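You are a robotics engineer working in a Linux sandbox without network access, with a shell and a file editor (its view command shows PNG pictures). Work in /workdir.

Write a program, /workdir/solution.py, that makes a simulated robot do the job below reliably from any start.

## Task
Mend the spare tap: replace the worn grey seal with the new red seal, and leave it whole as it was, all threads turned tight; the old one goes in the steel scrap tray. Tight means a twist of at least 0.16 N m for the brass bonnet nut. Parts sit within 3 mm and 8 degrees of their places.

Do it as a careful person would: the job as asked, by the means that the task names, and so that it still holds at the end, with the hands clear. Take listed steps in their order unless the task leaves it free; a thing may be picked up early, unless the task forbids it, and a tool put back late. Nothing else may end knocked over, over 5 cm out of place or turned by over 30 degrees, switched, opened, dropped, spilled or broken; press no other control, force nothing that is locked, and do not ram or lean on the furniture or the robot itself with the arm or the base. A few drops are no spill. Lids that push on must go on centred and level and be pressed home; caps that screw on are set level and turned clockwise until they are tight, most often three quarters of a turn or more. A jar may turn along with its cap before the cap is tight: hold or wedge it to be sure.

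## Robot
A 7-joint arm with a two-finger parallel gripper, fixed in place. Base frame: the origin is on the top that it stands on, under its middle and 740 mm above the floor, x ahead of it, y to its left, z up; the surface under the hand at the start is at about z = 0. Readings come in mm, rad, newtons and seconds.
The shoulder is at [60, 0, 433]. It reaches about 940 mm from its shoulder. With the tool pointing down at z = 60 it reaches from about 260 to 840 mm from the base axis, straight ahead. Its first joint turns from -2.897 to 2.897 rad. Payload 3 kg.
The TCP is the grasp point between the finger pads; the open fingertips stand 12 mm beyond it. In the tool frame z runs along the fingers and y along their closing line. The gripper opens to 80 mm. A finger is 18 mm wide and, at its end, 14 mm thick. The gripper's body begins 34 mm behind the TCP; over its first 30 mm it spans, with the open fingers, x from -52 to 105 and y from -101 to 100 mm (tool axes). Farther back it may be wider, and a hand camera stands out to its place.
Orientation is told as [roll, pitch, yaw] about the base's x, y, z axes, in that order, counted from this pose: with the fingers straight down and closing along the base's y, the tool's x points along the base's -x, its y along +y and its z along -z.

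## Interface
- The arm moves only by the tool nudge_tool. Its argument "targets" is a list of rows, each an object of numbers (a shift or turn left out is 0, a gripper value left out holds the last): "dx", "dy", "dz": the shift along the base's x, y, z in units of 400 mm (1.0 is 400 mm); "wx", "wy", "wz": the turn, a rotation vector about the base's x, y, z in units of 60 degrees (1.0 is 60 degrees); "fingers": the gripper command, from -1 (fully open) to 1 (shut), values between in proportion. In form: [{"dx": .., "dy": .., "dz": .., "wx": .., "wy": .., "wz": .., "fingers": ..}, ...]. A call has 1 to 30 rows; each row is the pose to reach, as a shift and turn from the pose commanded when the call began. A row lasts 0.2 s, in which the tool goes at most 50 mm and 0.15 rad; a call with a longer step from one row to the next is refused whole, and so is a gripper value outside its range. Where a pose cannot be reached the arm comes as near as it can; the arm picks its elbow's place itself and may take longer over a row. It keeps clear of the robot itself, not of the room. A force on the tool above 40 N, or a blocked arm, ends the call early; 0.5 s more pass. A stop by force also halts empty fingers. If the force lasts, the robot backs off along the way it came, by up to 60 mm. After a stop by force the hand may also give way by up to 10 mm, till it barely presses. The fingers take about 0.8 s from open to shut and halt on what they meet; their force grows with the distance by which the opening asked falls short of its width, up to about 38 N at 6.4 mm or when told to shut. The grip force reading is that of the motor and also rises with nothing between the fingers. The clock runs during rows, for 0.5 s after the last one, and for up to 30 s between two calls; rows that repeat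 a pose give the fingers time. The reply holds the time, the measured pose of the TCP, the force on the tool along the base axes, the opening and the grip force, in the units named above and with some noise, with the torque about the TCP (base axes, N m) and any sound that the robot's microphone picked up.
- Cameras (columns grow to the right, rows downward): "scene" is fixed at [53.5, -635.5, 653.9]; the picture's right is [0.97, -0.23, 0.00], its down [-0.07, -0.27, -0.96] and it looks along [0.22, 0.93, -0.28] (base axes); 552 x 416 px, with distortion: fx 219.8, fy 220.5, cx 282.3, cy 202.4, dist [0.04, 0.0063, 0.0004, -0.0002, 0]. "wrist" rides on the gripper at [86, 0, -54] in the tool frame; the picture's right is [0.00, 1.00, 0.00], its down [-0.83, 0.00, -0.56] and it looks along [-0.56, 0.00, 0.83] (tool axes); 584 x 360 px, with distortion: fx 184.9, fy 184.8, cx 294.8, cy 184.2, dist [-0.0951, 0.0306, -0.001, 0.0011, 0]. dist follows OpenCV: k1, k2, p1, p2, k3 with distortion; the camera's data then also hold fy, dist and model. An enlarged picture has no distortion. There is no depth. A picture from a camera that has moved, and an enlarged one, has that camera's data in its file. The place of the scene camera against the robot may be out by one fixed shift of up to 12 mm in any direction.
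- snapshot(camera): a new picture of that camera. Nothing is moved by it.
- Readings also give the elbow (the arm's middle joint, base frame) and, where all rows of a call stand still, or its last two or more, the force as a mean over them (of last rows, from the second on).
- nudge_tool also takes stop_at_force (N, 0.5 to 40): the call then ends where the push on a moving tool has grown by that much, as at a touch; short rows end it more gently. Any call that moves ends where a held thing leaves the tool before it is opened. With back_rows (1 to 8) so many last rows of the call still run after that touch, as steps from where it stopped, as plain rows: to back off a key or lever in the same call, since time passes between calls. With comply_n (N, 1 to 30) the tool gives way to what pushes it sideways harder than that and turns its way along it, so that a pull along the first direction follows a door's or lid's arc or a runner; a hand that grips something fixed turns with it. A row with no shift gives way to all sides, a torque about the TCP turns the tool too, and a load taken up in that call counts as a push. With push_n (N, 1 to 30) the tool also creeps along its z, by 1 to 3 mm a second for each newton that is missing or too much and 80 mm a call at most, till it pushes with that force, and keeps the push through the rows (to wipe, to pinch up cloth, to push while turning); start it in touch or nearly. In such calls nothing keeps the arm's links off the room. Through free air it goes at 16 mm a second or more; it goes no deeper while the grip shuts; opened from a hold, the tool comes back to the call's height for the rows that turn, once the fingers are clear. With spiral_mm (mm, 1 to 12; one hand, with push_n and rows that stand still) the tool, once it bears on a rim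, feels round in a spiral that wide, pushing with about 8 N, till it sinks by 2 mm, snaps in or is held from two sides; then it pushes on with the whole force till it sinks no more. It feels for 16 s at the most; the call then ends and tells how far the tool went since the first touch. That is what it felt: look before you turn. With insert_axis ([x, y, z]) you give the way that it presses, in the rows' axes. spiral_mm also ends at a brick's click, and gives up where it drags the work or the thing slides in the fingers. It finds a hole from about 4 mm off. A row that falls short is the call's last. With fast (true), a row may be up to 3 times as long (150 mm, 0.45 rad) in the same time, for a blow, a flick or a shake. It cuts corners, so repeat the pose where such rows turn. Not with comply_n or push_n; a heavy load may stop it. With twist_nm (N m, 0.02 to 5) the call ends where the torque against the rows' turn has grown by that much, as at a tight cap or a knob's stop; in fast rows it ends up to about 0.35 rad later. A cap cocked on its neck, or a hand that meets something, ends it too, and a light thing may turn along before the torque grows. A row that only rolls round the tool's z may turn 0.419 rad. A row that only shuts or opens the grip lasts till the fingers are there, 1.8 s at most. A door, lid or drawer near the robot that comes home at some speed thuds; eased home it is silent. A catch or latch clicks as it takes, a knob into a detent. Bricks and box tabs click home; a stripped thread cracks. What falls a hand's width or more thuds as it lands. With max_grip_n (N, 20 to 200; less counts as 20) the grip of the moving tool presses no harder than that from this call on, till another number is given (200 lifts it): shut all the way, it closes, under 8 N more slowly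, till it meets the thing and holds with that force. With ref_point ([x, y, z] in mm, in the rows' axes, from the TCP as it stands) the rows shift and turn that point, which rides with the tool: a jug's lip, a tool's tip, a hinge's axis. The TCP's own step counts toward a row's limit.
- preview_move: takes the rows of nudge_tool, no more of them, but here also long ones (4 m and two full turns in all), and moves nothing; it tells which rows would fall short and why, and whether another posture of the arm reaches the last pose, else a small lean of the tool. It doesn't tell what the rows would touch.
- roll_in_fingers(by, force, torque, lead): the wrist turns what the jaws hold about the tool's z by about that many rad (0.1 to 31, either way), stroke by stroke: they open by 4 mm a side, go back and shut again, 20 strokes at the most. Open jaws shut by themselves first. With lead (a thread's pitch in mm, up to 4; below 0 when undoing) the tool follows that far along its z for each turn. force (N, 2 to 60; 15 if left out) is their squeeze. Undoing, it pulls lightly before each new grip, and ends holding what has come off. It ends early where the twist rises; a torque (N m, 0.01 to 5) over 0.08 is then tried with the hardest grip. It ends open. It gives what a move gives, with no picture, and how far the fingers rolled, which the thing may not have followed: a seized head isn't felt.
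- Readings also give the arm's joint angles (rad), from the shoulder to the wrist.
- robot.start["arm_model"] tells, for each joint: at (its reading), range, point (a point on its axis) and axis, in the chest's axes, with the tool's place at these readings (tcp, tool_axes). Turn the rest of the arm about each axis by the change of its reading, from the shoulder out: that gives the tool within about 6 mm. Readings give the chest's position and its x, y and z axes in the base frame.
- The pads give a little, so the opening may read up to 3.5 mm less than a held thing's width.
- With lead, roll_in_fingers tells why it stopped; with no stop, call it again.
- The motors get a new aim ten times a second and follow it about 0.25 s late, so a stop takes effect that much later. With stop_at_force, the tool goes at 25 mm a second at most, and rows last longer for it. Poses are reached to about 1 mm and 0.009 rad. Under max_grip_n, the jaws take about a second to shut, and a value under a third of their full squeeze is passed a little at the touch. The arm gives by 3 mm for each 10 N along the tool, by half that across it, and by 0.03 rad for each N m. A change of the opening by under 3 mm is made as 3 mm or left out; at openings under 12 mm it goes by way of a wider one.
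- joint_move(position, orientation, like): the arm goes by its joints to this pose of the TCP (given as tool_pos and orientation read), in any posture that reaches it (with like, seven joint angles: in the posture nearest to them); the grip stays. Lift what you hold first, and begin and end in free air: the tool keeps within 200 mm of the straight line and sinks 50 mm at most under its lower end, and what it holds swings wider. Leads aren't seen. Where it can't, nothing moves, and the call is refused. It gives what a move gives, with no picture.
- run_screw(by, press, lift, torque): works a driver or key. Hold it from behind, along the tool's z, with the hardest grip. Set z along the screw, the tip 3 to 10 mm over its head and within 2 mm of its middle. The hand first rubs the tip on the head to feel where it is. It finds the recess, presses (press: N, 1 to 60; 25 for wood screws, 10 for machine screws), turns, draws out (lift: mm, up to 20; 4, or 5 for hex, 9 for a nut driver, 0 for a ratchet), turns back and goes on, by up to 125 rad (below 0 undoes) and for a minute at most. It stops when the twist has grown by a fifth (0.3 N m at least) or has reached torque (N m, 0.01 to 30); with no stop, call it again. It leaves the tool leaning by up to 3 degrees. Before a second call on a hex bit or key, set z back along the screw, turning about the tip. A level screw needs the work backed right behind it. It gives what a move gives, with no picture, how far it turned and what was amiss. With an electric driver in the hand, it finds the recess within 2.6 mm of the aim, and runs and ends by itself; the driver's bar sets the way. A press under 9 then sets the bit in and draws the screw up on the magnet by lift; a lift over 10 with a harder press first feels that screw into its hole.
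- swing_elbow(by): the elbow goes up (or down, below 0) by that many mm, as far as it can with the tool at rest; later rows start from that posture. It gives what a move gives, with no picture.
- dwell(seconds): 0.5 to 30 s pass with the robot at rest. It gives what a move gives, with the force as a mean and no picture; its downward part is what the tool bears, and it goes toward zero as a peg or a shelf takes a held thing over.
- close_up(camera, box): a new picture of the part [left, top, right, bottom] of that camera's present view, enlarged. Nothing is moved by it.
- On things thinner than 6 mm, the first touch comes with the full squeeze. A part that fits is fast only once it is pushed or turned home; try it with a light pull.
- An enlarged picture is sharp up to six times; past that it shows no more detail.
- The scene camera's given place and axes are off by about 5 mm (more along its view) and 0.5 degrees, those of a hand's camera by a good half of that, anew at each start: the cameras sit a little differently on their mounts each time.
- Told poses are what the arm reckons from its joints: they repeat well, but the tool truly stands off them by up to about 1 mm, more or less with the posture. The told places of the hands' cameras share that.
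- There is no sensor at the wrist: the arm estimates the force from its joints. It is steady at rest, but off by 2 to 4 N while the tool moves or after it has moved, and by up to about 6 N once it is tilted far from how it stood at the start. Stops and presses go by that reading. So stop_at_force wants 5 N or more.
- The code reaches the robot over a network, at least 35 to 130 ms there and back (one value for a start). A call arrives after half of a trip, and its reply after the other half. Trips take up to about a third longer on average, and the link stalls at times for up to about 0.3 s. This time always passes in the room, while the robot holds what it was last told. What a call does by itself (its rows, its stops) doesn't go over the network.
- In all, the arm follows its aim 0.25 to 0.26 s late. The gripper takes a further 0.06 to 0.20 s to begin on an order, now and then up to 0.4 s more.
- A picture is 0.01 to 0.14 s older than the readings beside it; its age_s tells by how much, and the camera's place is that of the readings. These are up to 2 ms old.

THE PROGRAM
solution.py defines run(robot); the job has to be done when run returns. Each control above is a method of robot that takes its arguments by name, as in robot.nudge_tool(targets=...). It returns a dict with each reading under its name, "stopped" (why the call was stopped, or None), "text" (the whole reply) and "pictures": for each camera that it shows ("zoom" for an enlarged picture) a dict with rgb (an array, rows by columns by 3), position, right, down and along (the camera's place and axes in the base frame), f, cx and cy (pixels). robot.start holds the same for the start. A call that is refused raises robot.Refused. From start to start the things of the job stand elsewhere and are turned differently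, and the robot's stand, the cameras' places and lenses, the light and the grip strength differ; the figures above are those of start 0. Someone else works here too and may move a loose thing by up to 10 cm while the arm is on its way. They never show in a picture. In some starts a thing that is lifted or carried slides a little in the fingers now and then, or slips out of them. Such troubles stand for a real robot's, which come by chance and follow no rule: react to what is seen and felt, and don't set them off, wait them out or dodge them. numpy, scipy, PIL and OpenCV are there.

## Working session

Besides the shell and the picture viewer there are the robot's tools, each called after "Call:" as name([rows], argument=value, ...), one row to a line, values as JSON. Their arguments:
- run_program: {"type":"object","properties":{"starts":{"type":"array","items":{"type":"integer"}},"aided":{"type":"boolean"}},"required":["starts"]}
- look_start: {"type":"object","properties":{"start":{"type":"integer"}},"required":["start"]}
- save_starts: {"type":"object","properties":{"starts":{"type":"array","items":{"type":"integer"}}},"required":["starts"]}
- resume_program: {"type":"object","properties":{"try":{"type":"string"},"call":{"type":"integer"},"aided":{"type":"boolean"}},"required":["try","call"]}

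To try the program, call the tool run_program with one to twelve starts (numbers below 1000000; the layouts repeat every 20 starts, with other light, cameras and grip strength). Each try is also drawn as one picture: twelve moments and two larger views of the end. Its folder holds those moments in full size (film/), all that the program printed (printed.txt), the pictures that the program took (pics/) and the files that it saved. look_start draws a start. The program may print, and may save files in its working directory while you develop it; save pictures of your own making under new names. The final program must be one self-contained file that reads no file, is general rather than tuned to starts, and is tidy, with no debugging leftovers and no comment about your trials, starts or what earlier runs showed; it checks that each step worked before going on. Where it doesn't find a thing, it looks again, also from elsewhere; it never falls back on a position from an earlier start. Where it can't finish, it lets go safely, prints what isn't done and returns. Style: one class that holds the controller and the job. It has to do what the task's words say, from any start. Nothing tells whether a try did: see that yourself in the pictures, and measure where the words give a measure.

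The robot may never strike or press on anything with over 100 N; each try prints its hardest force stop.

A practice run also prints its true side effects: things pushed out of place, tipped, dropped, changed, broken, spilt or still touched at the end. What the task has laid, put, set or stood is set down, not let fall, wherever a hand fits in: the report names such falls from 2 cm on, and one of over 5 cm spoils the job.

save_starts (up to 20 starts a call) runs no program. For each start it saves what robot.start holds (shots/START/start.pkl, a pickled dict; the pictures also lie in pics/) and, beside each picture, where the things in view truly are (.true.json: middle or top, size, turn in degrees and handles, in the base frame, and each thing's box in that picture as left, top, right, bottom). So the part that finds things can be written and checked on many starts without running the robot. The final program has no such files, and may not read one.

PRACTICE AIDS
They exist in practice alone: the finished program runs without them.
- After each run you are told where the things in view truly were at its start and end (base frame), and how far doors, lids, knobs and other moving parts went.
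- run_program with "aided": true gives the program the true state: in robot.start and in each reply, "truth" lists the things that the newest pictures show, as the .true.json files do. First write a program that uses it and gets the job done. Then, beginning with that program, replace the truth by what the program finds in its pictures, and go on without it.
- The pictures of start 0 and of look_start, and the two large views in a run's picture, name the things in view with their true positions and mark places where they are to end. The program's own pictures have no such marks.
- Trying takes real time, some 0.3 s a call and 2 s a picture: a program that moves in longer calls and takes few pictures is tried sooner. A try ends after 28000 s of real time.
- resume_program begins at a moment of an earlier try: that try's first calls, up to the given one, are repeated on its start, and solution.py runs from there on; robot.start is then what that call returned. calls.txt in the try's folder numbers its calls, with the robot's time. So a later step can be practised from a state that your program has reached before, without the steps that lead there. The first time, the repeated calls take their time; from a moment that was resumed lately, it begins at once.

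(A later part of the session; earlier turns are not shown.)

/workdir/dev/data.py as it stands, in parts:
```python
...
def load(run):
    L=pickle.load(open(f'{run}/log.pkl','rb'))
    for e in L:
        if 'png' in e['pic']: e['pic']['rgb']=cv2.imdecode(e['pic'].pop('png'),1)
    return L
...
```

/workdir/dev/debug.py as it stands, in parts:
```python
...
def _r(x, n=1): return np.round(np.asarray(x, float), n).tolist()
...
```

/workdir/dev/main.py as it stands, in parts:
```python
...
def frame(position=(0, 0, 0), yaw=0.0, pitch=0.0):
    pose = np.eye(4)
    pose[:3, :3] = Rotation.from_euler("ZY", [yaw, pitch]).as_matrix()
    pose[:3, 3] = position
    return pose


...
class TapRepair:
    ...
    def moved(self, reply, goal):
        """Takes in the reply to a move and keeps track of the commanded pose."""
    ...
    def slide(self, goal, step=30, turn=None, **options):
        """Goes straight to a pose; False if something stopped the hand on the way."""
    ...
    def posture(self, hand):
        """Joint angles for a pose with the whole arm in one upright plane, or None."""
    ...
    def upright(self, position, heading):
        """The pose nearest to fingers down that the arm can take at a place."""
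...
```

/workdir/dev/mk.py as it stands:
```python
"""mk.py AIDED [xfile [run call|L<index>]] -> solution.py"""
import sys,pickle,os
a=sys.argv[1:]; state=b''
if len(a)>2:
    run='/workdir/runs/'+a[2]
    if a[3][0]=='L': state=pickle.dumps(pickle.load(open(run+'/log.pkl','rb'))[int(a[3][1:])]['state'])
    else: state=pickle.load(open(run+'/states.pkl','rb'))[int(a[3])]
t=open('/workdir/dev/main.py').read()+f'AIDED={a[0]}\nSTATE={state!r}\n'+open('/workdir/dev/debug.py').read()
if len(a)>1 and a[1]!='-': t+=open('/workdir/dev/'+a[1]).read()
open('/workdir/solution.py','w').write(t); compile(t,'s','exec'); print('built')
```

Call:
run_program(starts=[130,131,132,133,134,135,136,137,138,139,140,141], aided=true)

```text
start 130: the program ran to its end; ended at 879 s after 441 calls; force stops 0; side effects: none; picture: runs/048_start130/film.png
truly, at the start (base frame, mm): new red seal middle [212.0, -372.0, 5.0], turned 148.0 degrees; black tap handle middle [126.0, -430.0, 163.0], turned -160.0 degrees; black shroud middle [115.0, -400.0, 109.0], turned -160.0 degrees; scrap top [80.0, -261.0, 4.0], turned -19.0 degrees
truly, at the end (base frame, mm): black tap handle middle [126.0, -430.0, 165.0], turned -160.0 degrees; black shroud middle [115.0, -400.0, 109.0], turned -160.0 degrees; worn grey seal middle [78.0, -258.0, 9.0], turned -139.0 degrees; scrap top [80.0, -261.0, 4.0], turned -19.0 degrees; steel scrap tray middle [80.0, -261.0, 11.0], turned -19.0 degrees; leaflet middle [413.0, -203.0, 133.0], turned -78.0 degrees
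EVENT #210 398s ('the cartridge slipped') hand [204.0, -534.0, 174.0] w 0.0 <- put_on/travel/jump
EVENT recognise cartridge [291.0, -435.0, 15.0] 0.93 ([283.0, -422.0, 14.0], 'yaw', -233, 'tilt', 90) ([284.0, -422.0, 13.0], -142.0, 90)
EVENT #230 434s ('the cartridge is not in the hand') hand [283.0, -422.0, 31.0] w 26.7 <- put_on/fetch/pick/look_in_hand
EVENT recognise cartridge [288.0, -429.0, 15.0] 0.96 ([279.0, -417.0, 14.0], 'yaw', -220, 'tilt', 91) ([280.0, -417.0, 13.0], -142.0, 90)
EVENT #251 475s ('the cartridge is not in the hand') hand [279.0, -416.0, 31.0] w 26.7 <- put_on/fetch/pick/look_in_hand
EVENT recognise cartridge [284.0, -424.0, 15.0] 0.93 ([276.0, -413.0, 12.0], 'yaw', -223, 'tilt', 87) ([277.0, -412.0, 13.0], -143.0, 90)
EVENT #267 510s ('the cartridge is not where it was') hand [269.0, -403.0, 62.0] w 49.6 <- put_on/fetch/pick/reach_for/measure
EVENT recognise cartridge [284.0, -422.0, 15.0] 0.93 ([276.0, -413.0, 12.0], 'yaw', -223, 'tilt', 88) ([277.0, -412.0, 13.0], -143.0, 90)
EVENT recognise cartridge [240.0, -504.0, 15.0] 0.99 ([247.0, -519.0, 33.0], 'yaw', 44, 'tilt', 0) ([248.0, -518.0, 33.0], 137.0, 0)
The tap is mended.
cpu 17

start 131: the program ran to its end; ended at 675 s after 325 calls; force stops 0; side effects: none; picture: runs/048_start131/film.png
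truly, at the start (base frame, mm): new red seal middle [322.0, 545.0, 5.0], turned 133.0 degrees; black tap handle middle [280.0, 385.0, 163.0], turned 155.0 degrees; black shroud middle [293.0, 414.0, 109.0], turned 155.0 degrees; scrap top [470.0, 605.0, 4.0], turned -135.0 degrees
truly, at the end (base frame, mm): black tap handle middle [279.0, 385.0, 165.0], turned 153.0 degrees; black shroud middle [293.0, 414.0, 109.0], turned 155.0 degrees; worn grey seal middle [470.0, 606.0, 9.0], turned 158.0 degrees; scrap top [470.0, 605.0, 4.0], turned -135.0 degrees; steel scrap tray middle [470.0, 605.0, 11.0], turned -135.0 degrees; leaflet middle [617.0, 329.0, 133.0], turned -144.0 degrees
The tap is mended.
cpu 7

start 132: the program ran to its end; ended at 581 s after 304 calls; force stops 0; side effects: none; picture: runs/048_start132/film.png
truly, at the start (base frame, mm): new red seal middle [594.0, 205.0, 5.0], turned 140.0 degrees; black tap handle middle [492.0, 102.0, 163.0], turned 155.0 degrees; black shroud middle [506.0, 131.0, 109.0], turned 155.0 degrees; scrap top [682.0, 322.0, 4.0], turned -135.0 degrees
truly, at the end (base frame, mm): new red seal middle [506.0, 131.0, 97.0], turned 132.0 degrees; blue tap cartridge middle [504.0, 125.0, 137.0], turned 144.0 degrees; black tap handle middle [483.0, 299.0, 12.0], turned -119.0 degrees; brass bonnet nut middle [526.0, 369.0, 31.0], turned 155.0 degrees; black shroud middle [349.0, 239.0, 41.0], turned 155.0 degrees; worn grey seal middle [686.0, 321.0, 9.0], turned 158.0 degrees; scrap top [682.0, 322.0, 4.0], turned -135.0 degrees; leaflet middle [799.0, -1.0, 133.0], turned -138.0 degrees; steel scrap tray middle [682.0, 322.0, 11.0], turned -135.0 degrees
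EVENT #231 438s ('the cartridge is not where it was') hand [506.0, 130.0, 202.0] w 49.6 <- put_on/measure
EVENT recognise cartridge [554.0, 97.0, 15.0] 0.51 None ([504.0, 125.0, 137.0], 144.0, 15)
EVENT recognise cartridge [497.0, 231.0, 15.0] 0.0 None None
EVENT recognise cartridge [584.0, 216.0, 15.0] 0.0 None None
EVENT recognise cartridge [494.0, -0.0, 15.0] 0.0 None ([504.0, 125.0, 137.0], 144.0, 15)
EVENT recognise cartridge [416.0, 36.0, 15.0] 0.0 None ([504.0, 125.0, 137.0], 144.0, 15)
EVENT recognise cartridge [591.0, 112.0, 15.0] 0.0 None ([504.0, 125.0, 137.0], 144.0, 15)
EVENT recognise cartridge [615.0, 64.0, 15.0] 0.0 None ([504.0, 125.0, 137.0], 144.0, 15)
EVENT recognise cartridge [564.0, 67.0, 15.0] 0.09 None ([504.0, 125.0, 137.0], 144.0, 15)
Stopped: the cartridge was not found. 
cpu 21

start 133: the program ran to its end; ended at 669 s after 330 calls; force stops 0; side effects: none; picture: runs/048_start133/film.png
truly, at the start (base frame, mm): new red seal middle [527.0, 228.0, 5.0], turned -74.0 degrees; black tap handle middle [521.0, 124.0, 163.0], turned 110.0 degrees; black shroud middle [550.0, 135.0, 109.0], turned 110.0 degrees; scrap top [711.0, 77.0, 4.0], turned -64.0 degrees
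truly, at the end (base frame, mm): black tap handle middle [520.0, 125.0, 165.0], turned 109.0 degrees; black shroud middle [550.0, 135.0, 109.0], turned 110.0 degrees; worn grey seal middle [713.0, 78.0, 9.0], turned 113.0 degrees; scrap top [711.0, 77.0, 4.0], turned -64.0 degrees; steel scrap tray middle [711.0, 77.0, 11.0], turned -64.0 degrees; leaflet middle [598.0, -190.0, 133.0], turned -175.0 degrees
The tap is mended.
cpu 7

start 134: the program ran to its end; ended at 660 s after 327 calls; force stops 0; side effects: none; picture: runs/048_start134/film.png
truly, at the start (base frame, mm): new red seal middle [0.0, -454.0, 5.0], turned 160.0 degrees; black tap handle middle [176.0, -530.0, 163.0], turned -160.0 degrees; black shroud middle [165.0, -500.0, 109.0], turned -160.0 degrees; scrap top [155.0, -240.0, 4.0], turned -90.0 degrees
truly, at the end (base frame, mm): black tap handle middle [175.0, -528.0, 165.0], turned -160.0 degrees; black shroud middle [165.0, -500.0, 109.0], turned -160.0 degrees; leaflet middle [438.0, -353.0, 133.0], turned -100.0 degrees
The tap is mended.
cpu 7

start 135: the program ran to its end; ended at 21 s after 10 calls; force stops 0; side effects: none; picture: runs/048_start135/film.png
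truly, at the start (base frame, mm): new red seal middle [165.0, 584.0, 5.0], turned -57.0 degrees; black tap handle middle [126.0, 470.0, 163.0], turned -160.0 degrees; black shroud middle [115.0, 500.0, 109.0], turned -160.0 degrees; scrap top [105.0, 760.0, 4.0], turned -90.0 degrees
truly, at the end (base frame, mm): new red seal middle [165.0, 584.0, 5.0], turned -57.0 degrees; black tap handle middle [126.0, 470.0, 163.0], turned -160.0 degrees; black shroud middle [115.0, 500.0, 109.0], turned -160.0 degrees; scrap top [105.0, 760.0, 4.0], turned -90.0 degrees
Stopped: the hand was held up on its way. 
cpu 1

start 136: the program ran to its end; ended at 376 s after 212 calls; force stops 0; side effects: none; picture: runs/048_start136/film.png
truly, at the start (base frame, mm): new red seal middle [329.0, 532.0, 5.0], turned -102.0 degrees; black tap handle middle [280.0, 385.0, 163.0], turned 155.0 degrees; black shroud middle [293.0, 414.0, 109.0], turned 155.0 degrees; scrap top [470.0, 605.0, 4.0], turned -135.0 degrees; leaflet middle [483.0, 196.0, 133.0], turned -152.0 degrees
truly, at the end (base frame, mm): new red seal middle [329.0, 532.0, 5.0], turned -102.0 degrees; blue tap cartridge middle [479.0, 461.0, 33.0], turned 69.0 degrees; black tap handle middle [90.0, 441.0, 12.0], turned 138.0 degrees; brass bonnet nut middle [4.0, 389.0, 31.0], turned 121.0 degrees; black shroud middle [185.0, 571.0, 41.0], turned 155.0 degrees; worn grey seal middle [293.0, 414.0, 98.0], turned 151.0 degrees; scrap top [470.0, 605.0, 4.0], turned -135.0 degrees; leaflet middle [483.0, 196.0, 133.0], turned -152.0 degrees; steel scrap tray middle [470.0, 605.0, 11.0], turned -135.0 degrees
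EVENT #142 310s ('the old seal slipped') hand [287.0, 405.0, 133.0] w 0.0 <- scrap/fetch/pick/lift_off/<genexpr>/slide
EVENT #151 318s ('the old seal is not where it was') hand [294.0, 413.0, 146.0] w 36.3 <- scrap/fetch/pick/reach_for/measure
EVENT #159 325s ('the old seal is not where it was') hand [293.0, 413.0, 146.0] w 35.8 <- scrap/fetch/pick/reach_for/measure
EVENT #167 332s ('the old seal is not where it was') hand [294.0, 413.0, 147.0] w 36.1 <- scrap/fetch/pick/reach_for/measure
EVENT #175 339s ('the old seal is not where it was') hand [293.0, 413.0, 147.0] w 36.1 <- scrap/fetch/pick/reach_for/measure
EVENT #193 359s ('the old seal slipped') hand [287.0, 400.0, 118.0] w 0.0 <- scrap/fetch/pick/lift_off/<genexpr>/slide
EVENT #202 367s ('the old seal is not where it was') hand [294.0, 413.0, 147.0] w 35.8 <- scrap/fetch/pick/reach_for/measure
EVENT #210 373s ('the old seal is not where it was') hand [293.0, 414.0, 146.0] w 35.8 <- scrap/fetch/pick/reach_for/measure
Stopped: the old seal could not be handled. 
cpu 7

start 137: the program ran to its end; ended at 711 s after 342 calls; force stops 0; side effects: none; picture: runs/048_start137/film.png
truly, at the start (base frame, mm): new red seal middle [453.0, -125.0, 5.0], turned -110.0 degrees; black tap handle middle [499.0, -250.0, 163.0], turned -115.0 degrees; black shroud middle [470.0, -237.0, 109.0], turned -115.0 degrees; scrap top [279.0, -60.0, 4.0], turned -45.0 degrees; leaflet middle [643.0, 52.0, 133.0], turned -49.0 degrees
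truly, at the end (base frame, mm): black tap handle middle [498.0, -250.0, 165.0], turned -115.0 degrees; black shroud middle [470.0, -237.0, 109.0], turned -115.0 degrees; worn grey seal middle [279.0, -61.0, 9.0], turned -149.0 degrees; scrap top [279.0, -60.0, 4.0], turned -45.0 degrees; steel scrap tray middle [279.0, -60.0, 11.0], turned -45.0 degrees; leaflet middle [643.0, 52.0, 133.0], turned -49.0 degrees
EVENT #39 48s ('the handle slipped') hand [423.0, -420.0, 150.0] w 0.0 <- take_off/move_aside/set_down/park/travel/go/slide
EVENT recognise handle [290.0, -384.0, 12.0] 0.95 ([286.0, -386.0, 12.0], 'yaw', -97, 'tilt', 0) ([316.0, -390.0, 12.0], -97.0, 0)
The tap is mended.
cpu 9

start 138: the program ran to its end; ended at 693 s after 338 calls; force stops 0; side effects: none; picture: runs/048_start138/film.png
truly, at the start (base frame, mm): new red seal middle [169.0, -498.0, 5.0], turned -3.0 degrees; black tap handle middle [76.0, -530.0, 163.0], turned -160.0 degrees; black shroud middle [65.0, -500.0, 109.0], turned -160.0 degrees; scrap top [103.0, -324.0, 4.0], turned -177.0 degrees
truly, at the end (base frame, mm): black tap handle middle [76.0, -529.0, 165.0], turned -160.0 degrees; black shroud middle [65.0, -500.0, 109.0], turned -160.0 degrees; worn grey seal middle [104.0, -326.0, 9.0], turned -157.0 degrees; scrap top [103.0, -324.0, 4.0], turned -177.0 degrees; steel scrap tray middle [103.0, -324.0, 11.0], turned -177.0 degrees; leaflet middle [353.0, -400.0, 133.0], turned -91.0 degrees
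EVENT #229 433s ('the nut is not where it was') hand [-6.0, -621.0, 99.0] w 65.6 <- put_on/fetch/pick/reach_for/measure
EVENT recognise nut [-12.0, -561.0, 15.0] 0.93 ([-13.0, -565.0, 31.0], 'yaw', -86, 'tilt', 0) ([-12.0, -565.0, 31.0], -72.0, 0)
The tap is mended.
cpu 8

start 139: the program ran to its end; ended at 661 s after 329 calls; force stops 1, the hardest at 40 N; side effects: none; picture: runs/048_start139/film.png
truly, at the start (base frame, mm): new red seal middle [111.0, -392.0, 5.0], turned 111.0 degrees; black tap handle middle [176.0, -580.0, 163.0], turned -160.0 degrees; black shroud middle [165.0, -550.0, 109.0], turned -160.0 degrees; scrap top [155.0, -290.0, 4.0], turned -90.0 degrees; steel scrap tray middle [155.0, -290.0, 11.0], turned -90.0 degrees
truly, at the end (base frame, mm): black tap handle middle [176.0, -579.0, 165.0], turned -160.0 degrees; black shroud middle [165.0, -550.0, 109.0], turned -160.0 degrees; leaflet middle [476.0, -495.0, 133.0], turned -87.0 degrees; steel scrap tray middle [155.0, -290.0, 11.0], turned -90.0 degrees
The tap is mended.
cpu 8

start 140: the program ran to its end; ended at 697 s after 344 calls; force stops 0; side effects: none; picture: runs/048_start140/film.png
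truly, at the start (base frame, mm): new red seal middle [391.0, 67.0, 5.0], turned 91.0 degrees; black tap handle middle [579.0, 76.0, 163.0], turned -70.0 degrees; black shroud middle [550.0, 65.0, 109.0], turned -70.0 degrees; scrap top [517.0, -45.0, 4.0], turned 71.0 degrees; leaflet middle [442.0, 249.0, 133.0], turned 0.0 degrees; steel scrap tray middle [517.0, -45.0, 11.0], turned 71.0 degrees
truly, at the end (base frame, mm): black tap handle middle [579.0, 76.0, 165.0], turned -70.0 degrees; black shroud middle [550.0, 65.0, 109.0], turned -70.0 degrees; worn grey seal middle [516.0, -46.0, 9.0], turned -31.0 degrees; scrap top [517.0, -45.0, 4.0], turned 71.0 degrees; leaflet middle [442.0, 249.0, 133.0], turned 0.0 degrees; steel scrap tray middle [517.0, -45.0, 11.0], turned 71.0 degrees
EVENT #118 272s ('the cartridge slipped') hand [554.0, -200.0, 57.0] w 9.1 <- take_off/move_aside/set_down/park/travel/go/slide
EVENT recognise cartridge [707.0, 10.0, 15.0] 0.11 None ([550.0, -200.0, 33.0], -70.0, 0)
EVENT recognise cartridge [554.0, -200.0, 15.0] 0.97 ([552.0, -201.0, 33.0], 'yaw', -70, 'tilt', 0) ([550.0, -200.0, 33.0], -70.0, 0)
The tap is mended.
cpu 10

start 141: the program ran to its end; ended at 1194 s after 580 calls; force stops 0; side effects: none; picture: runs/048_start141/film.png
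truly, at the start (base frame, mm): new red seal middle [598.0, 388.0, 5.0], turned 68.0 degrees; black tap handle middle [492.0, 244.0, 163.0], turned 155.0 degrees; black shroud middle [506.0, 272.0, 109.0], turned 155.0 degrees; scrap top [682.0, 463.0, 4.0], turned -135.0 degrees
truly, at the end (base frame, mm): blue tap cartridge middle [507.0, 273.0, 134.0], turned 155.0 degrees; black tap handle middle [296.0, 313.0, 12.0], turned 120.0 degrees; brass bonnet nut middle [506.0, 272.0, 110.0], turned 132.0 degrees; black shroud middle [424.0, 441.0, 41.0], turned -87.0 degrees; worn grey seal middle [681.0, 463.0, 9.0], turned 150.0 degrees; scrap top [682.0, 463.0, 4.0], turned -135.0 degrees; steel scrap tray middle [682.0, 463.0, 11.0], turned -135.0 degrees
EVENT #274 610s ('the shroud slipped') hand [424.0, 444.0, 134.0] w 6.0 <- put_on/travel/go/slide
EVENT recognise shroud [397.0, 429.0, 15.0] 0.81 ([384.0, 425.0, 23.0], 'yaw', 22, 'tilt', 90) ([378.0, 423.0, 27.0], 112.0, 90)
EVENT #300 661s ('the shroud slipped') hand [219.0, 405.0, 120.0] w 6.9 <- put_on/fetch/set_down/tumble/go/slide
EVENT recognise shroud [300.0, 536.0, 15.0] 0.78 ([292.0, 529.0, 23.0], 'yaw', 56, 'tilt', 90) ([288.0, 525.0, 27.0], -34.0, 90)
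EVENT recognise shroud [219.0, 405.0, 15.0] 0.96 ([221.0, 407.0, 45.0], 'yaw', -109, 'tilt', 0) ([221.0, 407.0, 41.0], 119.0, 180)
EVENT #372 800s ('the shroud did not go on') hand [427.0, 452.0, 121.0] w 74.4 <- put_on
EVENT recognise shroud [424.0, 442.0, 15.0] 0.83 ([424.0, 441.0, 45.0], 'yaw', -88, 'tilt', 3) ([425.0, 441.0, 41.0], 25.0, 180)
EVENT #418 889s ('the shroud is not where it was') hand [427.0, 447.0, 121.0] w 74.7 <- put_on/park/measure
EVENT recognise shroud [423.0, 444.0, 15.0] 0.78 ([423.0, 443.0, 44.0], 'yaw', -87, 'tilt', 4) None
EVENT #441 930s ('the shroud slipped') hand [422.0, 442.0, 162.0] w 1.5 <- put_on/travel/go/slide
EVENT recognise shroud [424.0, 443.0, 15.0] 0.83 ([423.0, 444.0, 45.0], 'yaw', -96, 'tilt', 3) ([423.0, 443.0, 41.0], -99.0, 180)
EVENT #487 1010s ('the shroud is not where it was') hand [430.0, 456.0, 112.0] w 74.4 <- put_on/park/measure
EVENT recognise shroud [421.0, 439.0, 15.0] 0.87 ([421.0, 438.0, 45.0], 'yaw', -94, 'tilt', 3) ([422.0, 438.0, 41.0], 145.0, 180)
EVENT #534 1102s ('the shroud is not where it was') hand [430.0, 450.0, 121.0] w 74.1 <- put_on/park/measure
EVENT recognise shroud [422.0, 443.0, 15.0] 0.8 ([423.0, 442.0, 45.0], 'yaw', -83, 'tilt', 0) ([423.0, 442.0, 41.0], 34.0, 180)
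EVENT #578 1191s ('the shroud did not go on') hand [426.0, 450.0, 121.0] w 74.1 <- put_on
Stopped: the shroud could not be handled. 
cpu 15
```

```bash
cd /workdir; echo ---135; cut -c1-330 runs/048_start135/trace.txt | tail -9; echo ---132; grep -A45 "===== put_on cartridge" runs/048_start132/trace.txt | cut -c1-230 | grep -v "travel/jump"
```

```text
---135
#1 1 survey/fingers [-172.4, 401.5, 429.7] F [-0.1, -0.1, 0.1] w 80.0 0.1 q [1.95, -0.98, -3.44]
#2 3 survey/find_tap/look_round/travel/back_off/slide [-172.5, 401.3, 485.1] F [-0.7, -0.4, -0.7] w 80.0 0.0 q [2.04, -0.9, -3.46]
#4 4 survey/find_tap/look_round/travel/jump [-172.3, 401.5, 484.9] F [0.0, -0.7, 0.1] w 80.0 0.0 q [2.06, -0.68, -3.64] out of reach, approached as far as the arm can: row 1
#5 10 survey/find_tap/look_round/travel/jump/slide [-171.7, 401.9, 484.8] F [-0.8, -1.2, -0.2] w 80.0 0.0 q [2.33, -0.33, -1.42]
#6 15 survey/find_tap/look_round/travel/jump/slide [-172.9, 401.9, 484.5] F [-0.4, -1.0, -0.2] w 80.0 0.0 q [2.46, -0.25, 1.0]
#7 18 survey/find_tap/look_round/travel/jump/slide [-172.2, 401.5, 484.1] F [0.6, -0.5, -0.7] w 80.0 0.0 q [2.64, -0.17, 2.08] out of reach, approached as far as the arm can: row 12 (row 12: the arm would meet the robot's body; short by 0.0 mm and 0.07 rad)
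#8 19 survey/find_tap/look_round/travel/jump/go/slide [-172.3, 401.4, 484.3] F [0.7, -0.5, -0.6] w 80.0 0.2 q [2.64, -0.17, 2.08] out of reach, approached as far as the arm can: row 1 (row 1: the arm would meet the robot's body; short by 0.0 mm and 0.087 rad)
Stopped: the hand was held up on its way. Not done: take off the handle, take off the shroud, take off the nut, take off the cartridge, scrap the old seal, put on the new seal, put on the cartridge, put on the nut, put on the shroud, put on the handle
#9 21 withdraw/ease_off [-172.4, 401.6, 485.6] F [0.3, -0.5, -0.6] w 80.0 0.1 q [2.64, -0.17, 2.08]
---132
===== put_on cartridge
#195 372 put_on/fetch/pick/reach_for/travel/go/slide [505.5, 130.3, 152.7] F [-0.9, -1.0, -0.6] w 17.6 0.0 q [0.02, -0.03, -0.83]
#198 377 put_on/fetch/pick/reach_for/travel/go/slide [372.6, -154.2, 101.1] F [0.0, -0.9, -1.1] w 49.6 0.1 q [0.01, 0.0, 0.75]
   fit cartridge match 0.96 at [372.6, -154.1, 0.0] rel [0.2, 0.1, -101.1] rot [-28.5, -0.2] | err [-0.2, 0.1, -0.4] yaw 2.0 truetilt 0
#200 378 put_on/fetch/pick/reach_for/go/slide [372.5, -154.1, 101.2] F [-0.1, -0.7, -1.3] w 49.6 0.1 q [0.0, 0.0, 0.75]
#201 382 put_on/fetch/pick/reach_for/slide [372.4, -154.1, 34.1] F [-0.3, -1.4, 1.5] w 49.6 0.0 q [0.01, 0.01, 0.74]
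#202 383 put_on/fetch/pick/close_on/fingers [372.4, -154.1, 34.2] F [-0.8, -1.3, 1.4] w 26.8 31.6 q [0.01, 0.01, 0.74]
#203 384 put_on/fetch/pick/back_off/slide [372.1, -154.0, 48.0] F [-2.1, -0.1, -0.4] w 26.8 31.8 q [0.01, 0.01, 0.74]
   fit cartridge match 0.92 at [372.5, -154.5, 13.8] rel [0.7, 0.3, -34.2] rot [-28.1, -0.1] | err [0.6, 0.8, -0.6] yaw 2.4 truetilt 0
#205 387 put_on/travel/go/slide [372.1, -153.9, 173.5] F [-1.4, -0.8, 0.2] w 26.8 32.0 q [-0.01, 0.01, 0.74]
#208 392 put_on/travel/go/slide [505.6, 130.5, 156.9] F [-0.7, 0.4, 0.7] w 26.8 32.1 q [0.02, -0.03, 1.82]
   fit cartridge match 0.85 at [505.8, 130.6, 122.7] rel [-0.1, 0.0, -34.2] rot [-19.1, -0.1] | err [-0.6, 0.9, -0.7] yaw 12.1 truetilt 0
#210 393 put_on/go/slide [505.6, 129.3, 157.4] F [-2.0, 0.8, 1.0] w 26.8 32.1 q [-0.08, 0.08, 1.9]
#211 395 put_on/lower/slide [506.0, 130.1, 142.2] F [-1.6, 0.7, 0.4] w 26.8 32.2 q [-0.11, 0.15, 1.85] stopped in row 8: the force on the tool changed by as much as was asked
#212 412 put_on [504.2, 124.0, 137.9] F [-0.3, -1.3, -0.4] w 26.8 31.9 q [-0.06, 0.22, 1.78] the tool went since the first touch: [-2.2, -6.1, -4.3] stopped in row 3: it sank and bears again, or is held from two sides
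#213 413 put_on/push [504.3, 123.9, 137.6] F [-1.1, -1.4, 1.5] w 26.8 32.2 q [-0.06, 0.22, 1.78]
#214 415 put_on/push [504.2, 123.9, 137.6] F [-0.6, -1.1, 2.3] w 26.8 31.9 q [-0.06, 0.22, 1.77]
#215 416 put_on/push [504.3, 123.9, 137.6] F [-2.6, -4.0, 6.4] w 26.8 31.7 q [-0.06, 0.22, 1.78]
#216 418 put_on/push [504.3, 123.8, 137.5] F [-2.9, -1.8, 8.1] w 26.8 31.5 q [-0.05, 0.23, 1.77]
#217 419 put_on/push [504.4, 123.7, 137.5] F [-3.9, -2.3, 10.6] w 26.8 32.4 q [-0.05, 0.23, 1.77]
#218 420 put_on/push [504.3, 123.7, 137.4] F [-2.0, -2.6, 12.1] w 26.8 31.6 q [-0.05, 0.23, 1.77]
#219 422 put_on/push [504.5, 123.6, 137.4] F [-3.2, -3.2, 15.1] w 26.8 31.9 q [-0.05, 0.23, 1.77]
#220 423 put_on/push [504.6, 123.5, 137.4] F [-4.1, -3.3, 18.2] w 26.8 32.3 q [-0.05, 0.23, 1.77]
#221 424 put_on/push [504.5, 123.6, 137.4] F [-2.2, -3.1, 19.5] w 26.8 32.1 q [-0.05, 0.23, 1.77]
#222 426 put_on/push [504.5, 123.5, 137.4] F [-2.6, -1.0, 22.2] w 26.8 32.3 q [-0.05, 0.23, 1.77]
#223 427 put_on/push [504.5, 123.6, 137.4] F [-3.8, -1.5, 24.6] w 26.8 31.9 q [-0.05, 0.23, 1.77]
#224 429 put_on/push [504.3, 123.4, 137.2] F [-4.9, -2.1, 27.3] w 26.8 31.8 q [-0.05, 0.23, 1.76]
#225 430 put_on/ease_off [504.1, 123.4, 137.2] F [2.4, 0.2, 6.4] w 26.8 31.8 q [-0.05, 0.23, 1.77]
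#226 432 put_on/ease_off [503.8, 123.7, 137.1] F [4.8, 1.3, 1.1] w 26.8 32.0 q [-0.05, 0.23, 1.77]
#227 434 put_on/release/fingers [503.8, 123.7, 137.1] F [-0.5, -0.9, 0.3] w 49.6 0.0 q [-0.05, 0.23, 1.77]
#228 436 put_on/release/back_off/slide [500.6, 121.9, 203.4] F [-1.5, -1.1, -0.8] w 49.6 0.1 q [-0.13, 0.15, 1.83]
#230 438 put_on/travel/go/slide [505.7, 130.5, 202.0] F [-2.4, 0.7, 0.1] w 49.6 0.0 q [-0.01, 0.01, 1.78]
   fit cartridge match 0.21 at [505.7, 130.4, 95.9] rel [0.6, -0.0, -106.1] rot [-39.6, -0.2] | err [-7.0, 3.5, -8.6] yaw -0.1 truetilt 15
   fit cartridge match 0.43 at [502.8, 124.4, 103.5] rel [6.4, -3.3, -98.5] rot [-52.9, -0.2] | err [-1.3, 0.2, -0.9] yaw -13.5 truetilt 15
EVENT #231 438s ('the cartridge is not where it was') hand [506.0, 130.0, 202.0] w 49.6 <- put_on/measure
Trying again: the cartridge is not where it was.
#232 439 recover/fingers [505.7, 130.4, 202.1] F [-2.3, 0.5, 0.2] w 49.6 0.1 q [-0.01, 0.01, 1.78]
#233 440 recover/back_off/slide [505.3, 130.6, 242.2] F [-1.6, -0.7, -0.2] w 49.6 0.1 q [-0.01, 0.01, 1.78]
#235 442 recover/find_part/travel/go/slide [505.8, 130.6, 229.1] F [-1.0, -0.1, -1.2] w 79.6 0.1 q [-0.01, -0.0, 1.8]
   fit cartridge match 0.34 at [505.7, 130.4, 97.8] rel [-0.2, 0.1, -131.3] rot [-49.3, 0.2] | err [-7.1, 3.5, -6.5] yaw -9.9 truetilt 15
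```

```bash
cd /workdir; echo ---136; grep -A32 "===== scrap old seal" runs/048_start136/trace.txt | cut -c1-230
```

```text
---136
===== scrap old seal
#128 292 scrap/fetch/pick/reach_for/travel/go/slide [477.1, 461.1, 137.2] F [0.0, -1.6, -1.3] w 49.8 0.1 q [0.07, -0.08, -1.88]
#129 294 scrap/fetch/pick/reach_for/travel/jump [380.6, 445.4, 136.3] F [-1.0, 0.0, -2.2] w 49.8 0.1 q [0.02, -0.04, -0.98]
#130 296 scrap/fetch/pick/reach_for/travel/jump [293.4, 412.9, 137.0] F [-0.6, -1.1, -1.0] w 49.8 0.1 q [0.01, -0.01, -0.06]
#131 296 scrap/fetch/pick/reach_for/travel/go/slide [293.5, 412.9, 137.0] F [-0.5, -1.1, -1.0] w 35.8 0.2 q [0.01, -0.01, -0.06]
   fit old seal match 0.64 at [293.4, 413.2, 92.8] rel [0.1, 0.1, -44.2] rot [179.9, -0.1] | err [-0.6, -0.7, 0.2] yaw -0.3 truetilt 0
   fit old seal match 0.66 at [288.4, 405.6, 101.5] rel [-8.9, 1.4, -35.4] rot [179.9, -0.1] | err [-9.6, 0.6, 9.0] yaw -0.3 truetilt 0
#133 297 scrap/fetch/pick/reach_for/travel/go/slide [293.1, 412.4, 145.8] F [1.1, -1.6, -0.9] w 35.8 0.1 q [0.01, -0.01, -0.06]
#134 298 scrap/fetch/pick/reach_for/travel/jump [289.0, 405.6, 146.9] F [0.1, -1.1, -1.2] w 35.8 0.0 q [0.02, -0.01, -0.06]
#135 299 scrap/fetch/pick/reach_for/travel/go/slide [288.9, 405.5, 146.6] F [0.1, -1.1, -1.2] w 35.8 0.0 q [0.02, -0.01, -0.06]
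   fit old seal match 0.65 at [288.4, 405.6, 100.8] rel [-0.3, 0.4, -45.8] rot [179.9, -0.1] | err [-9.6, 0.6, 8.2] yaw -0.3 truetilt 0
   fit old seal match 0.66 at [287.7, 405.0, 102.4] rel [-1.1, 0.7, -44.2] rot [179.9, -0.1] | err [-10.4, 0.9, 9.8] yaw -0.3 truetilt 0
#137 300 scrap/fetch/pick/reach_for/go/slide [287.6, 404.9, 147.6] F [-0.2, -0.7, -2.0] w 35.8 0.0 q [0.02, -0.01, -0.06]
#138 303 scrap/fetch/pick/reach_for/lower/slide [287.3, 404.8, 118.2] F [-0.9, -1.7, -0.7] w 35.8 0.0 q [0.01, -0.02, -0.06]
#139 306 scrap/fetch/pick/reach_for/lower/slide [287.3, 404.9, 111.5] F [-1.2, -1.6, -0.7] w 35.8 0.0 q [0.01, -0.02, -0.06]
#140 306 scrap/fetch/pick/reach_for/slide [287.5, 404.9, 112.6] F [-1.1, -1.5, -1.5] w 35.8 0.1 q [0.01, -0.02, -0.06]
#141 308 scrap/fetch/pick/close_on/fingers [287.5, 402.1, 111.4] F [-0.3, -8.3, -1.3] w 23.5 29.2 q [0.01, -0.02, -0.06]
#142 310 scrap/fetch/pick/lift_off/slide [287.1, 405.0, 133.1] F [0.5, -1.6, -0.3] w 0.0 22.6 q [0.02, -0.02, -0.06] stopped in row 11: the held thing left the tool
EVENT #142 310s ('the old seal slipped') hand [287.0, 405.0, 133.0] w 0.0 <- scrap/fetch/pick/lift_off/<genexpr>/slide
Trying again: the old seal slipped.
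#143 312 recover/fingers [287.2, 405.0, 133.0] F [0.4, -1.6, -0.2] w 36.0 0.2 q [0.02, -0.02, -0.06]
#144 313 recover/back_off/slide [287.2, 404.6, 173.5] F [1.5, -0.7, -2.8] w 36.0 0.0 q [0.03, -0.02, -0.06]
#145 313 recover/find_part/travel/go/slide [287.1, 404.6, 179.2] F [0.4, 0.4, -2.3] w 36.0 0.1 q [0.03, -0.02, -0.06]
#146 314 recover/find_part/travel/jump [293.5, 413.5, 178.4] F [-1.1, -1.6, -2.6] w 36.0 0.1 q [0.03, -0.02, -0.06]
#147 316 recover/find_part/travel/go/slide [293.5, 413.4, 178.4] F [-1.1, -1.5, -2.6] w 79.9 0.1 q [0.03, -0.02, -0.06]
   fit old seal match 0.60 at [293.4, 413.2, 93.4] rel [-0.4, -0.1, -85.0] rot [179.9, -0.1] | err [-0.6, -0.7, -0.2] yaw 2.7 truetilt 6
   fit old seal match 0.92 at [293.6, 414.0, 92.5] rel [0.4, 0.1, -85.9] rot [179.9, -0.1] | err [0.3, -0.6, -1.1] yaw 2.7 truetilt 6
   fit old seal match 0.60 at [293.4, 413.2, 93.4] rel [-0.4, -0.1, -85.0] rot [179.9, -0.1] | err [-0.6, -0.7, -0.2] yaw 2.7 truetilt 6
   fit old seal match 0.62 at [293.7, 414.1, 92.3] rel [0.6, 0.0, -86.1] rot [179.9, -0.1] | err [0.4, -0.6, -1.3] yaw 2.7 truetilt 6
   fit old seal match 0.36 at [293.4, 413.2, 102.2] rel [-0.4, -0.1, -76.2] rot [179.9, -0.1] | err [-0.6, -0.7, 8.6] yaw 2.7 truetilt 6
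   fit old seal match 1.00 at [294.1, 414.9, 91.3] rel [1.5, -0.0, -87.1] rot [179.9, -0.1] | err [1.3, -0.6, -2.3] yaw 2.7 truetilt 6
   fit old seal match 0.30 at [293.4, 413.2, 115.4] rel [-0.4, -0.1, -63.0] rot [179.9, -0.1] | err [-0.5, -0.7, 21.8] yaw 2.7 truetilt 6
   fit old seal match 0.31 at [293.2, 417.9, 108.3] rel [3.8, 2.2, -70.1] rot [179.9, -0.1] | err [3.7, 1.6, 14.7] yaw 2.7 truetilt 6
```

```bash
cd /workdir; cat runs/048_start135/calls.txt; head -8 runs/040_start115/trace.txt | cut -c1-200; ./p - <<'E'
import pickle
L=pickle.load(open('/workdir/runs/048_start135/log.pkl','rb'))
print(L[0]['q'], L[0]['hand'].round(2))
import glob
for f in sorted(glob.glob('/workdir/shots/*/start.pkl'),key=lambda f:int(f.split('/')[-2])):
    s=pickle.load(open(f,'rb')); print(f.split('/')[-2], s['tool_pos'], s['orientation'][2], s['joint angles'])
E
for d in runs/04[068]_start*; do head -1 $d/trace.txt | sed "s|^|${d##*start} |" | cut -d' ' -f1,5-7,15-; done | awk '{printf "%s | ", $0} END {print ""}'
```

```text
1 0.8 s nudge_tool
2 3.1 s nudge_tool
3 4.3 s swing_elbow
4 9.9 s nudge_tool
5 15.4 s nudge_tool
6 18.4 s nudge_tool
7 19.1 s nudge_tool
8 20.9 s nudge_tool
9 20.9 s snapshot
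#1 1 survey/fingers [306.9, 256.2, 354.9] F [0.0, 0.0, 0.0] w 80.1 0.1 q [0.04, 0.03, 0.78]
#2 3 survey/find_tap/look_round/travel/jump [241.1, 374.3, 354.6] F [-0.4, -0.1, 0.5] w 80.1 0.0 q [0.0, -0.0, 1.19]
#3 5 survey/find_tap/look_round/travel/jump [124.2, 470.3, 354.7] F [0.6, 0.5, -0.2] w 80.1 0.1 q [0.06, 0.01, 1.56]
#4 7 survey/find_tap/look_round/travel/go/slide [122.7, 470.9, 350.2] F [0.5, 0.6, -0.6] w 80.1 0.0 q [0.07, 0.01, 1.56]
#7 8 survey/look_round/travel/jump [110.0, 504.7, 350.4] F [-0.8, 2.1, 0.7] w 80.1 0.0 q [0.09, 0.0, 1.57]
#10 11 survey/look_round/travel/jump [110.3, 504.9, 350.2] F [1.0, 2.2, -0.8] w 80.1 0.1 q [0.12, 0.01, -0.01]
#13 14 survey/look_round/travel/jump [110.6, 505.3, 349.6] F [-1.2, 0.7, -0.7] w 80.1 0.1 q [0.15, 0.01, -1.58]
#16 18 survey/look_round/travel/jump [110.3, 505.3, 350.1] F [-1.1, 1.7, -1.1] w 80.1 0.0 q [0.18, 0.0, -3.14]
[0.501, 1.11, 1.951, 2.258, -0.983, 1.545, -3.44] [[   1.     0.     0.  -172.3]
 [  -0.     1.    -0.   401.5]
 [  -0.     0.     1.   429.7]
 [   0.     0.     0.     1. ]]
0 [284.5, 261.3, 448.7] 0.0 [0.843, -0.66, 0.016, 2.641, 0.012, 1.161, 0.852]
1 [248.5, 433.6, 397.5] 0.002 [1.101, -0.183, 0.058, 2.368, 0.014, 0.956, 1.148]
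2 [384.9, -272.1, 366.0] 0.0 [-0.67, -0.286, -0.026, 2.562, -0.01, 0.866, -0.689]
3 [295.9, -266.3, 404.3] 0.0 [-0.84, -0.574, -0.005, 2.698, -0.003, 1.016, -0.843]
4 [149.9, -368.9, 398.8] 0.0 [-1.325, -0.48, -0.005, 2.642, -0.003, 0.979, -1.33]
5 [213.2, -413.7, 352.2] 0.002 [-1.215, -0.209, -0.002, 2.525, 0.0, 0.824, -1.216]
6 [464.7, 273.2, 347.6] 0.0 [0.553, -0.065, 0.042, 2.379, 0.003, 0.829, 0.592]
7 [504.4, -131.6, 389.8] 0.0 [0.333, -0.243, -0.606, 2.405, -0.169, 0.948, -0.157]
8 [128.2, -512.3, 404.2] 0.0 [-1.436, -0.063, -0.002, 2.217, 0.0, 0.988, -1.438]
9 [489.7, 180.0, 409.4] 0.0 [0.335, -0.22, 0.058, 2.375, 0.016, 0.984, 0.384]
10 [-160.0, -455.0, 398.1] 0.0 [-2.007, -0.089, -0.012, 2.262, -0.002, 0.967, -2.019]
11 [397.5, 276.6, 413.7] 0.002 [0.653, -0.314, 0.031, 2.456, 0.01, 1.002, 0.677]
12 [485.1, 48.6, 435.4] -0.002 [0.082, -0.367, 0.028, 2.447, 0.012, 1.059, 0.105]
13 [451.0, 145.4, 367.8] 0.0 [0.339, -0.309, 0.017, 2.58, 0.007, 0.871, 0.351]
14 [-53.7, -447.7, 366.0] -0.002 [-1.798, -0.171, -0.021, 2.445, -0.005, 0.867, -1.813]
15 [240.4, 446.5, 356.4] -0.002 [1.126, -0.099, 0.061, 2.393, 0.007, 0.848, 1.182]
16 [-65.6, 453.0, 362.3] 0.0 [0.984, -0.215, 0.846, 2.421, 0.209, 0.873, 1.684]
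17 [241.8, -293.1, 401.6] 0.002 [-0.986, -0.611, -0.028, 2.731, -0.021, 1.019, -1.0]
18 [183.6, -341.9, 428.3] 0.0 [-1.218, -0.572, -0.005, 2.634, -0.003, 1.082, -1.22]
19 [266.0, -335.5, 418.7] -0.003 [-1.018, -0.459, -0.003, 2.571, -0.002, 1.028, -1.016]
103 [417.7, -247.6, 385.0] q [-0.71, -0.29, -0.38] | 104 [267.7, -354.1, 433.6] q [-0.01, -0.01, -1.03] | 108 [232.7, -383.2, 451.1] q [-0.02, -0.01, -1.14] | 111 [245.0, 494.4, 415.7] q [0.02, 0.0, 1.21] | 112 [448.6, -184.9, 422.1] q [-0.29, -0.12, -0.35] | 115 [306.9, 256.2, 354.9] q [0.04, 0.03, 0.78] | 116 [159.4, 427.2, 362.6] q [0.04, 0.01, 1.34] | 117 [324.5, -264.9, 364.6] q [-0.0, -0.0, -0.79] | 118 [-52.3, -398.1, 437.0] q [-0.01, -0.0, -1.84] | 119 [151.0, -447.9, 403.6] q [-0.02, -0.0, -1.36] | 120 [446.8, 188.9, 393.5] q [0.03, 0.01, 0.44] | 121 [269.1, 448.7, 358.0] q [0.02, 0.0, 1.14] | 122 [258.3, -345.0, 356.8] q [-0.01, -0.0, -1.05] | 123 [320.2, -382.5, 350.8] q [-0.0, 0.0, -0.97] | 124 [394.4, -326.1, 346.8] q [-0.0, -0.0, -0.77] | 125 [412.7, -375.8, 348.3] q [-0.03, 0.0, -0.82] | 126 [315.9, 238.4, 433.9] q [0.04, 0.02, 0.73] | 127 [388.1, -290.2, 405.9] q [-0.73, -0.31, -0.48] | 128 [-129.5, -496.2, 374.8] q [-0.02, 0.0, -1.94] | 129 [226.8, -378.7, 370.9] q [-0.01, -0.0, -1.15] | 130 [75.6, -521.0, 442.4] q [-0.02, -0.0, -1.54] | 131 [200.9, 404.5, 429.5] q [0.04, 0.02, 1.22] | 132 [269.1, 437.1, 423.3] q [0.05, 0.01, 1.12] | 133 [389.3, 338.7, 410.2] q [-0.17, -0.04, 0.83] | 134 [-123.5, -432.2, 382.9] q [-0.02, -0.0, -1.97] | 135 [-172.4, 401.5, 429.7] q [1.95, -0.98, -3.44] | 136 [413.2, 340.3, 376.0] q [0.05, 0.01, 0.76] | 137 [469.5, 123.1, 428.9] q [0.03, 0.01, 0.28] | 138 [-274.2, -467.1, 413.1] q [-0.02, 0.0, -2.19] | 139 [131.0, -484.5, 386.8] q [-0.03, -0.0, -1.42] | 140 [510.1, 230.5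, 355.7] q [0.02, 0.0, 0.48] | 141 [484.2, 71.9, 389.8] q [0.03, 0.01, 0.16] | 
```

```bash
cd /workdir; cat > dev/xr_.py <<'E'
class X(Aided):
    def run(s):
        def jm(pos, heading, like=True):
            g = s.upright(pos, heading)
            try:
                kw = dict(like=[float(a) for a in s.posture(g)]) if like else {}
                s.moved(s.robot.joint_move(position=g[:3, 3].tolist(), orientation=Rotation.from_matrix(g[:3, :3]).as_euler('xyz').tolist(), **kw), g)
                print('EVENT ok', pos, s.reply['joint angles']); return True
            except s.robot.Refused as e: print('EVENT refused', _r(pos, 0), heading, str(e)[-200:])
        p = s.hand[:3, 3].copy()
        if jm(p + [0, 0, 55], 0): return
        if jm(p + [0, 0, 55], 2.8): return
        for pos in ([-60, 450, 485], [60, 480, 485], [200, 450, 485]):
            s.slide(frame(pos)); print('EVENT slid', s.reply['tool_pos'], s.reply['joint angles'], s.stopped)
            s.moved(s.robot.swing_elbow(by=300), None); print('EVENT swung', s.reply['joint angles'], s.reply['elbow'])
            if jm(pos, 0): break
E
python3 dev/mk.py 1 xr_.py
```

```text
built
```

Call:
run_program(starts=[135], aided=true)

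```text
start 135: the program ran to its end; ended at 11 s after 6 calls; force stops 0; side effects: none; picture: runs/049_start135/film.png
truly, at the start (base frame, mm): new red seal middle [165.0, 584.0, 5.0], turned -57.0 degrees; black tap handle middle [126.0, 470.0, 163.0], turned -160.0 degrees; black shroud middle [115.0, 500.0, 109.0], turned -160.0 degrees; scrap top [105.0, 760.0, 4.0], turned -90.0 degrees
truly, at the end (base frame, mm): new red seal middle [165.0, 584.0, 5.0], turned -57.0 degrees; black tap handle middle [126.0, 470.0, 163.0], turned -160.0 degrees; black shroud middle [115.0, 500.0, 109.0], turned -160.0 degrees; scrap top [105.0, 760.0, 4.0], turned -90.0 degrees
EVENT refused [-172.0, 402.0, 485.0] 0 it found no way there; nothing moved
EVENT refused [-172.0, 402.0, 485.0] 2.8 it found no way there; nothing moved
EVENT slid [-59.6, 450.2, 484.9] [0.36, 1.257, 2.065, 2.138, -1.028, 1.785, -3.643] 
EVENT swung [0.361, 1.255, 2.065, 2.138, -1.028, 1.785, -3.643] [304.0, 170.0, 568.1]
EVENT ok [-60, 450, 485] [1.796, -0.283, 0.031, 2.238, 0.01, 1.187, 1.826]
cpu 0
```

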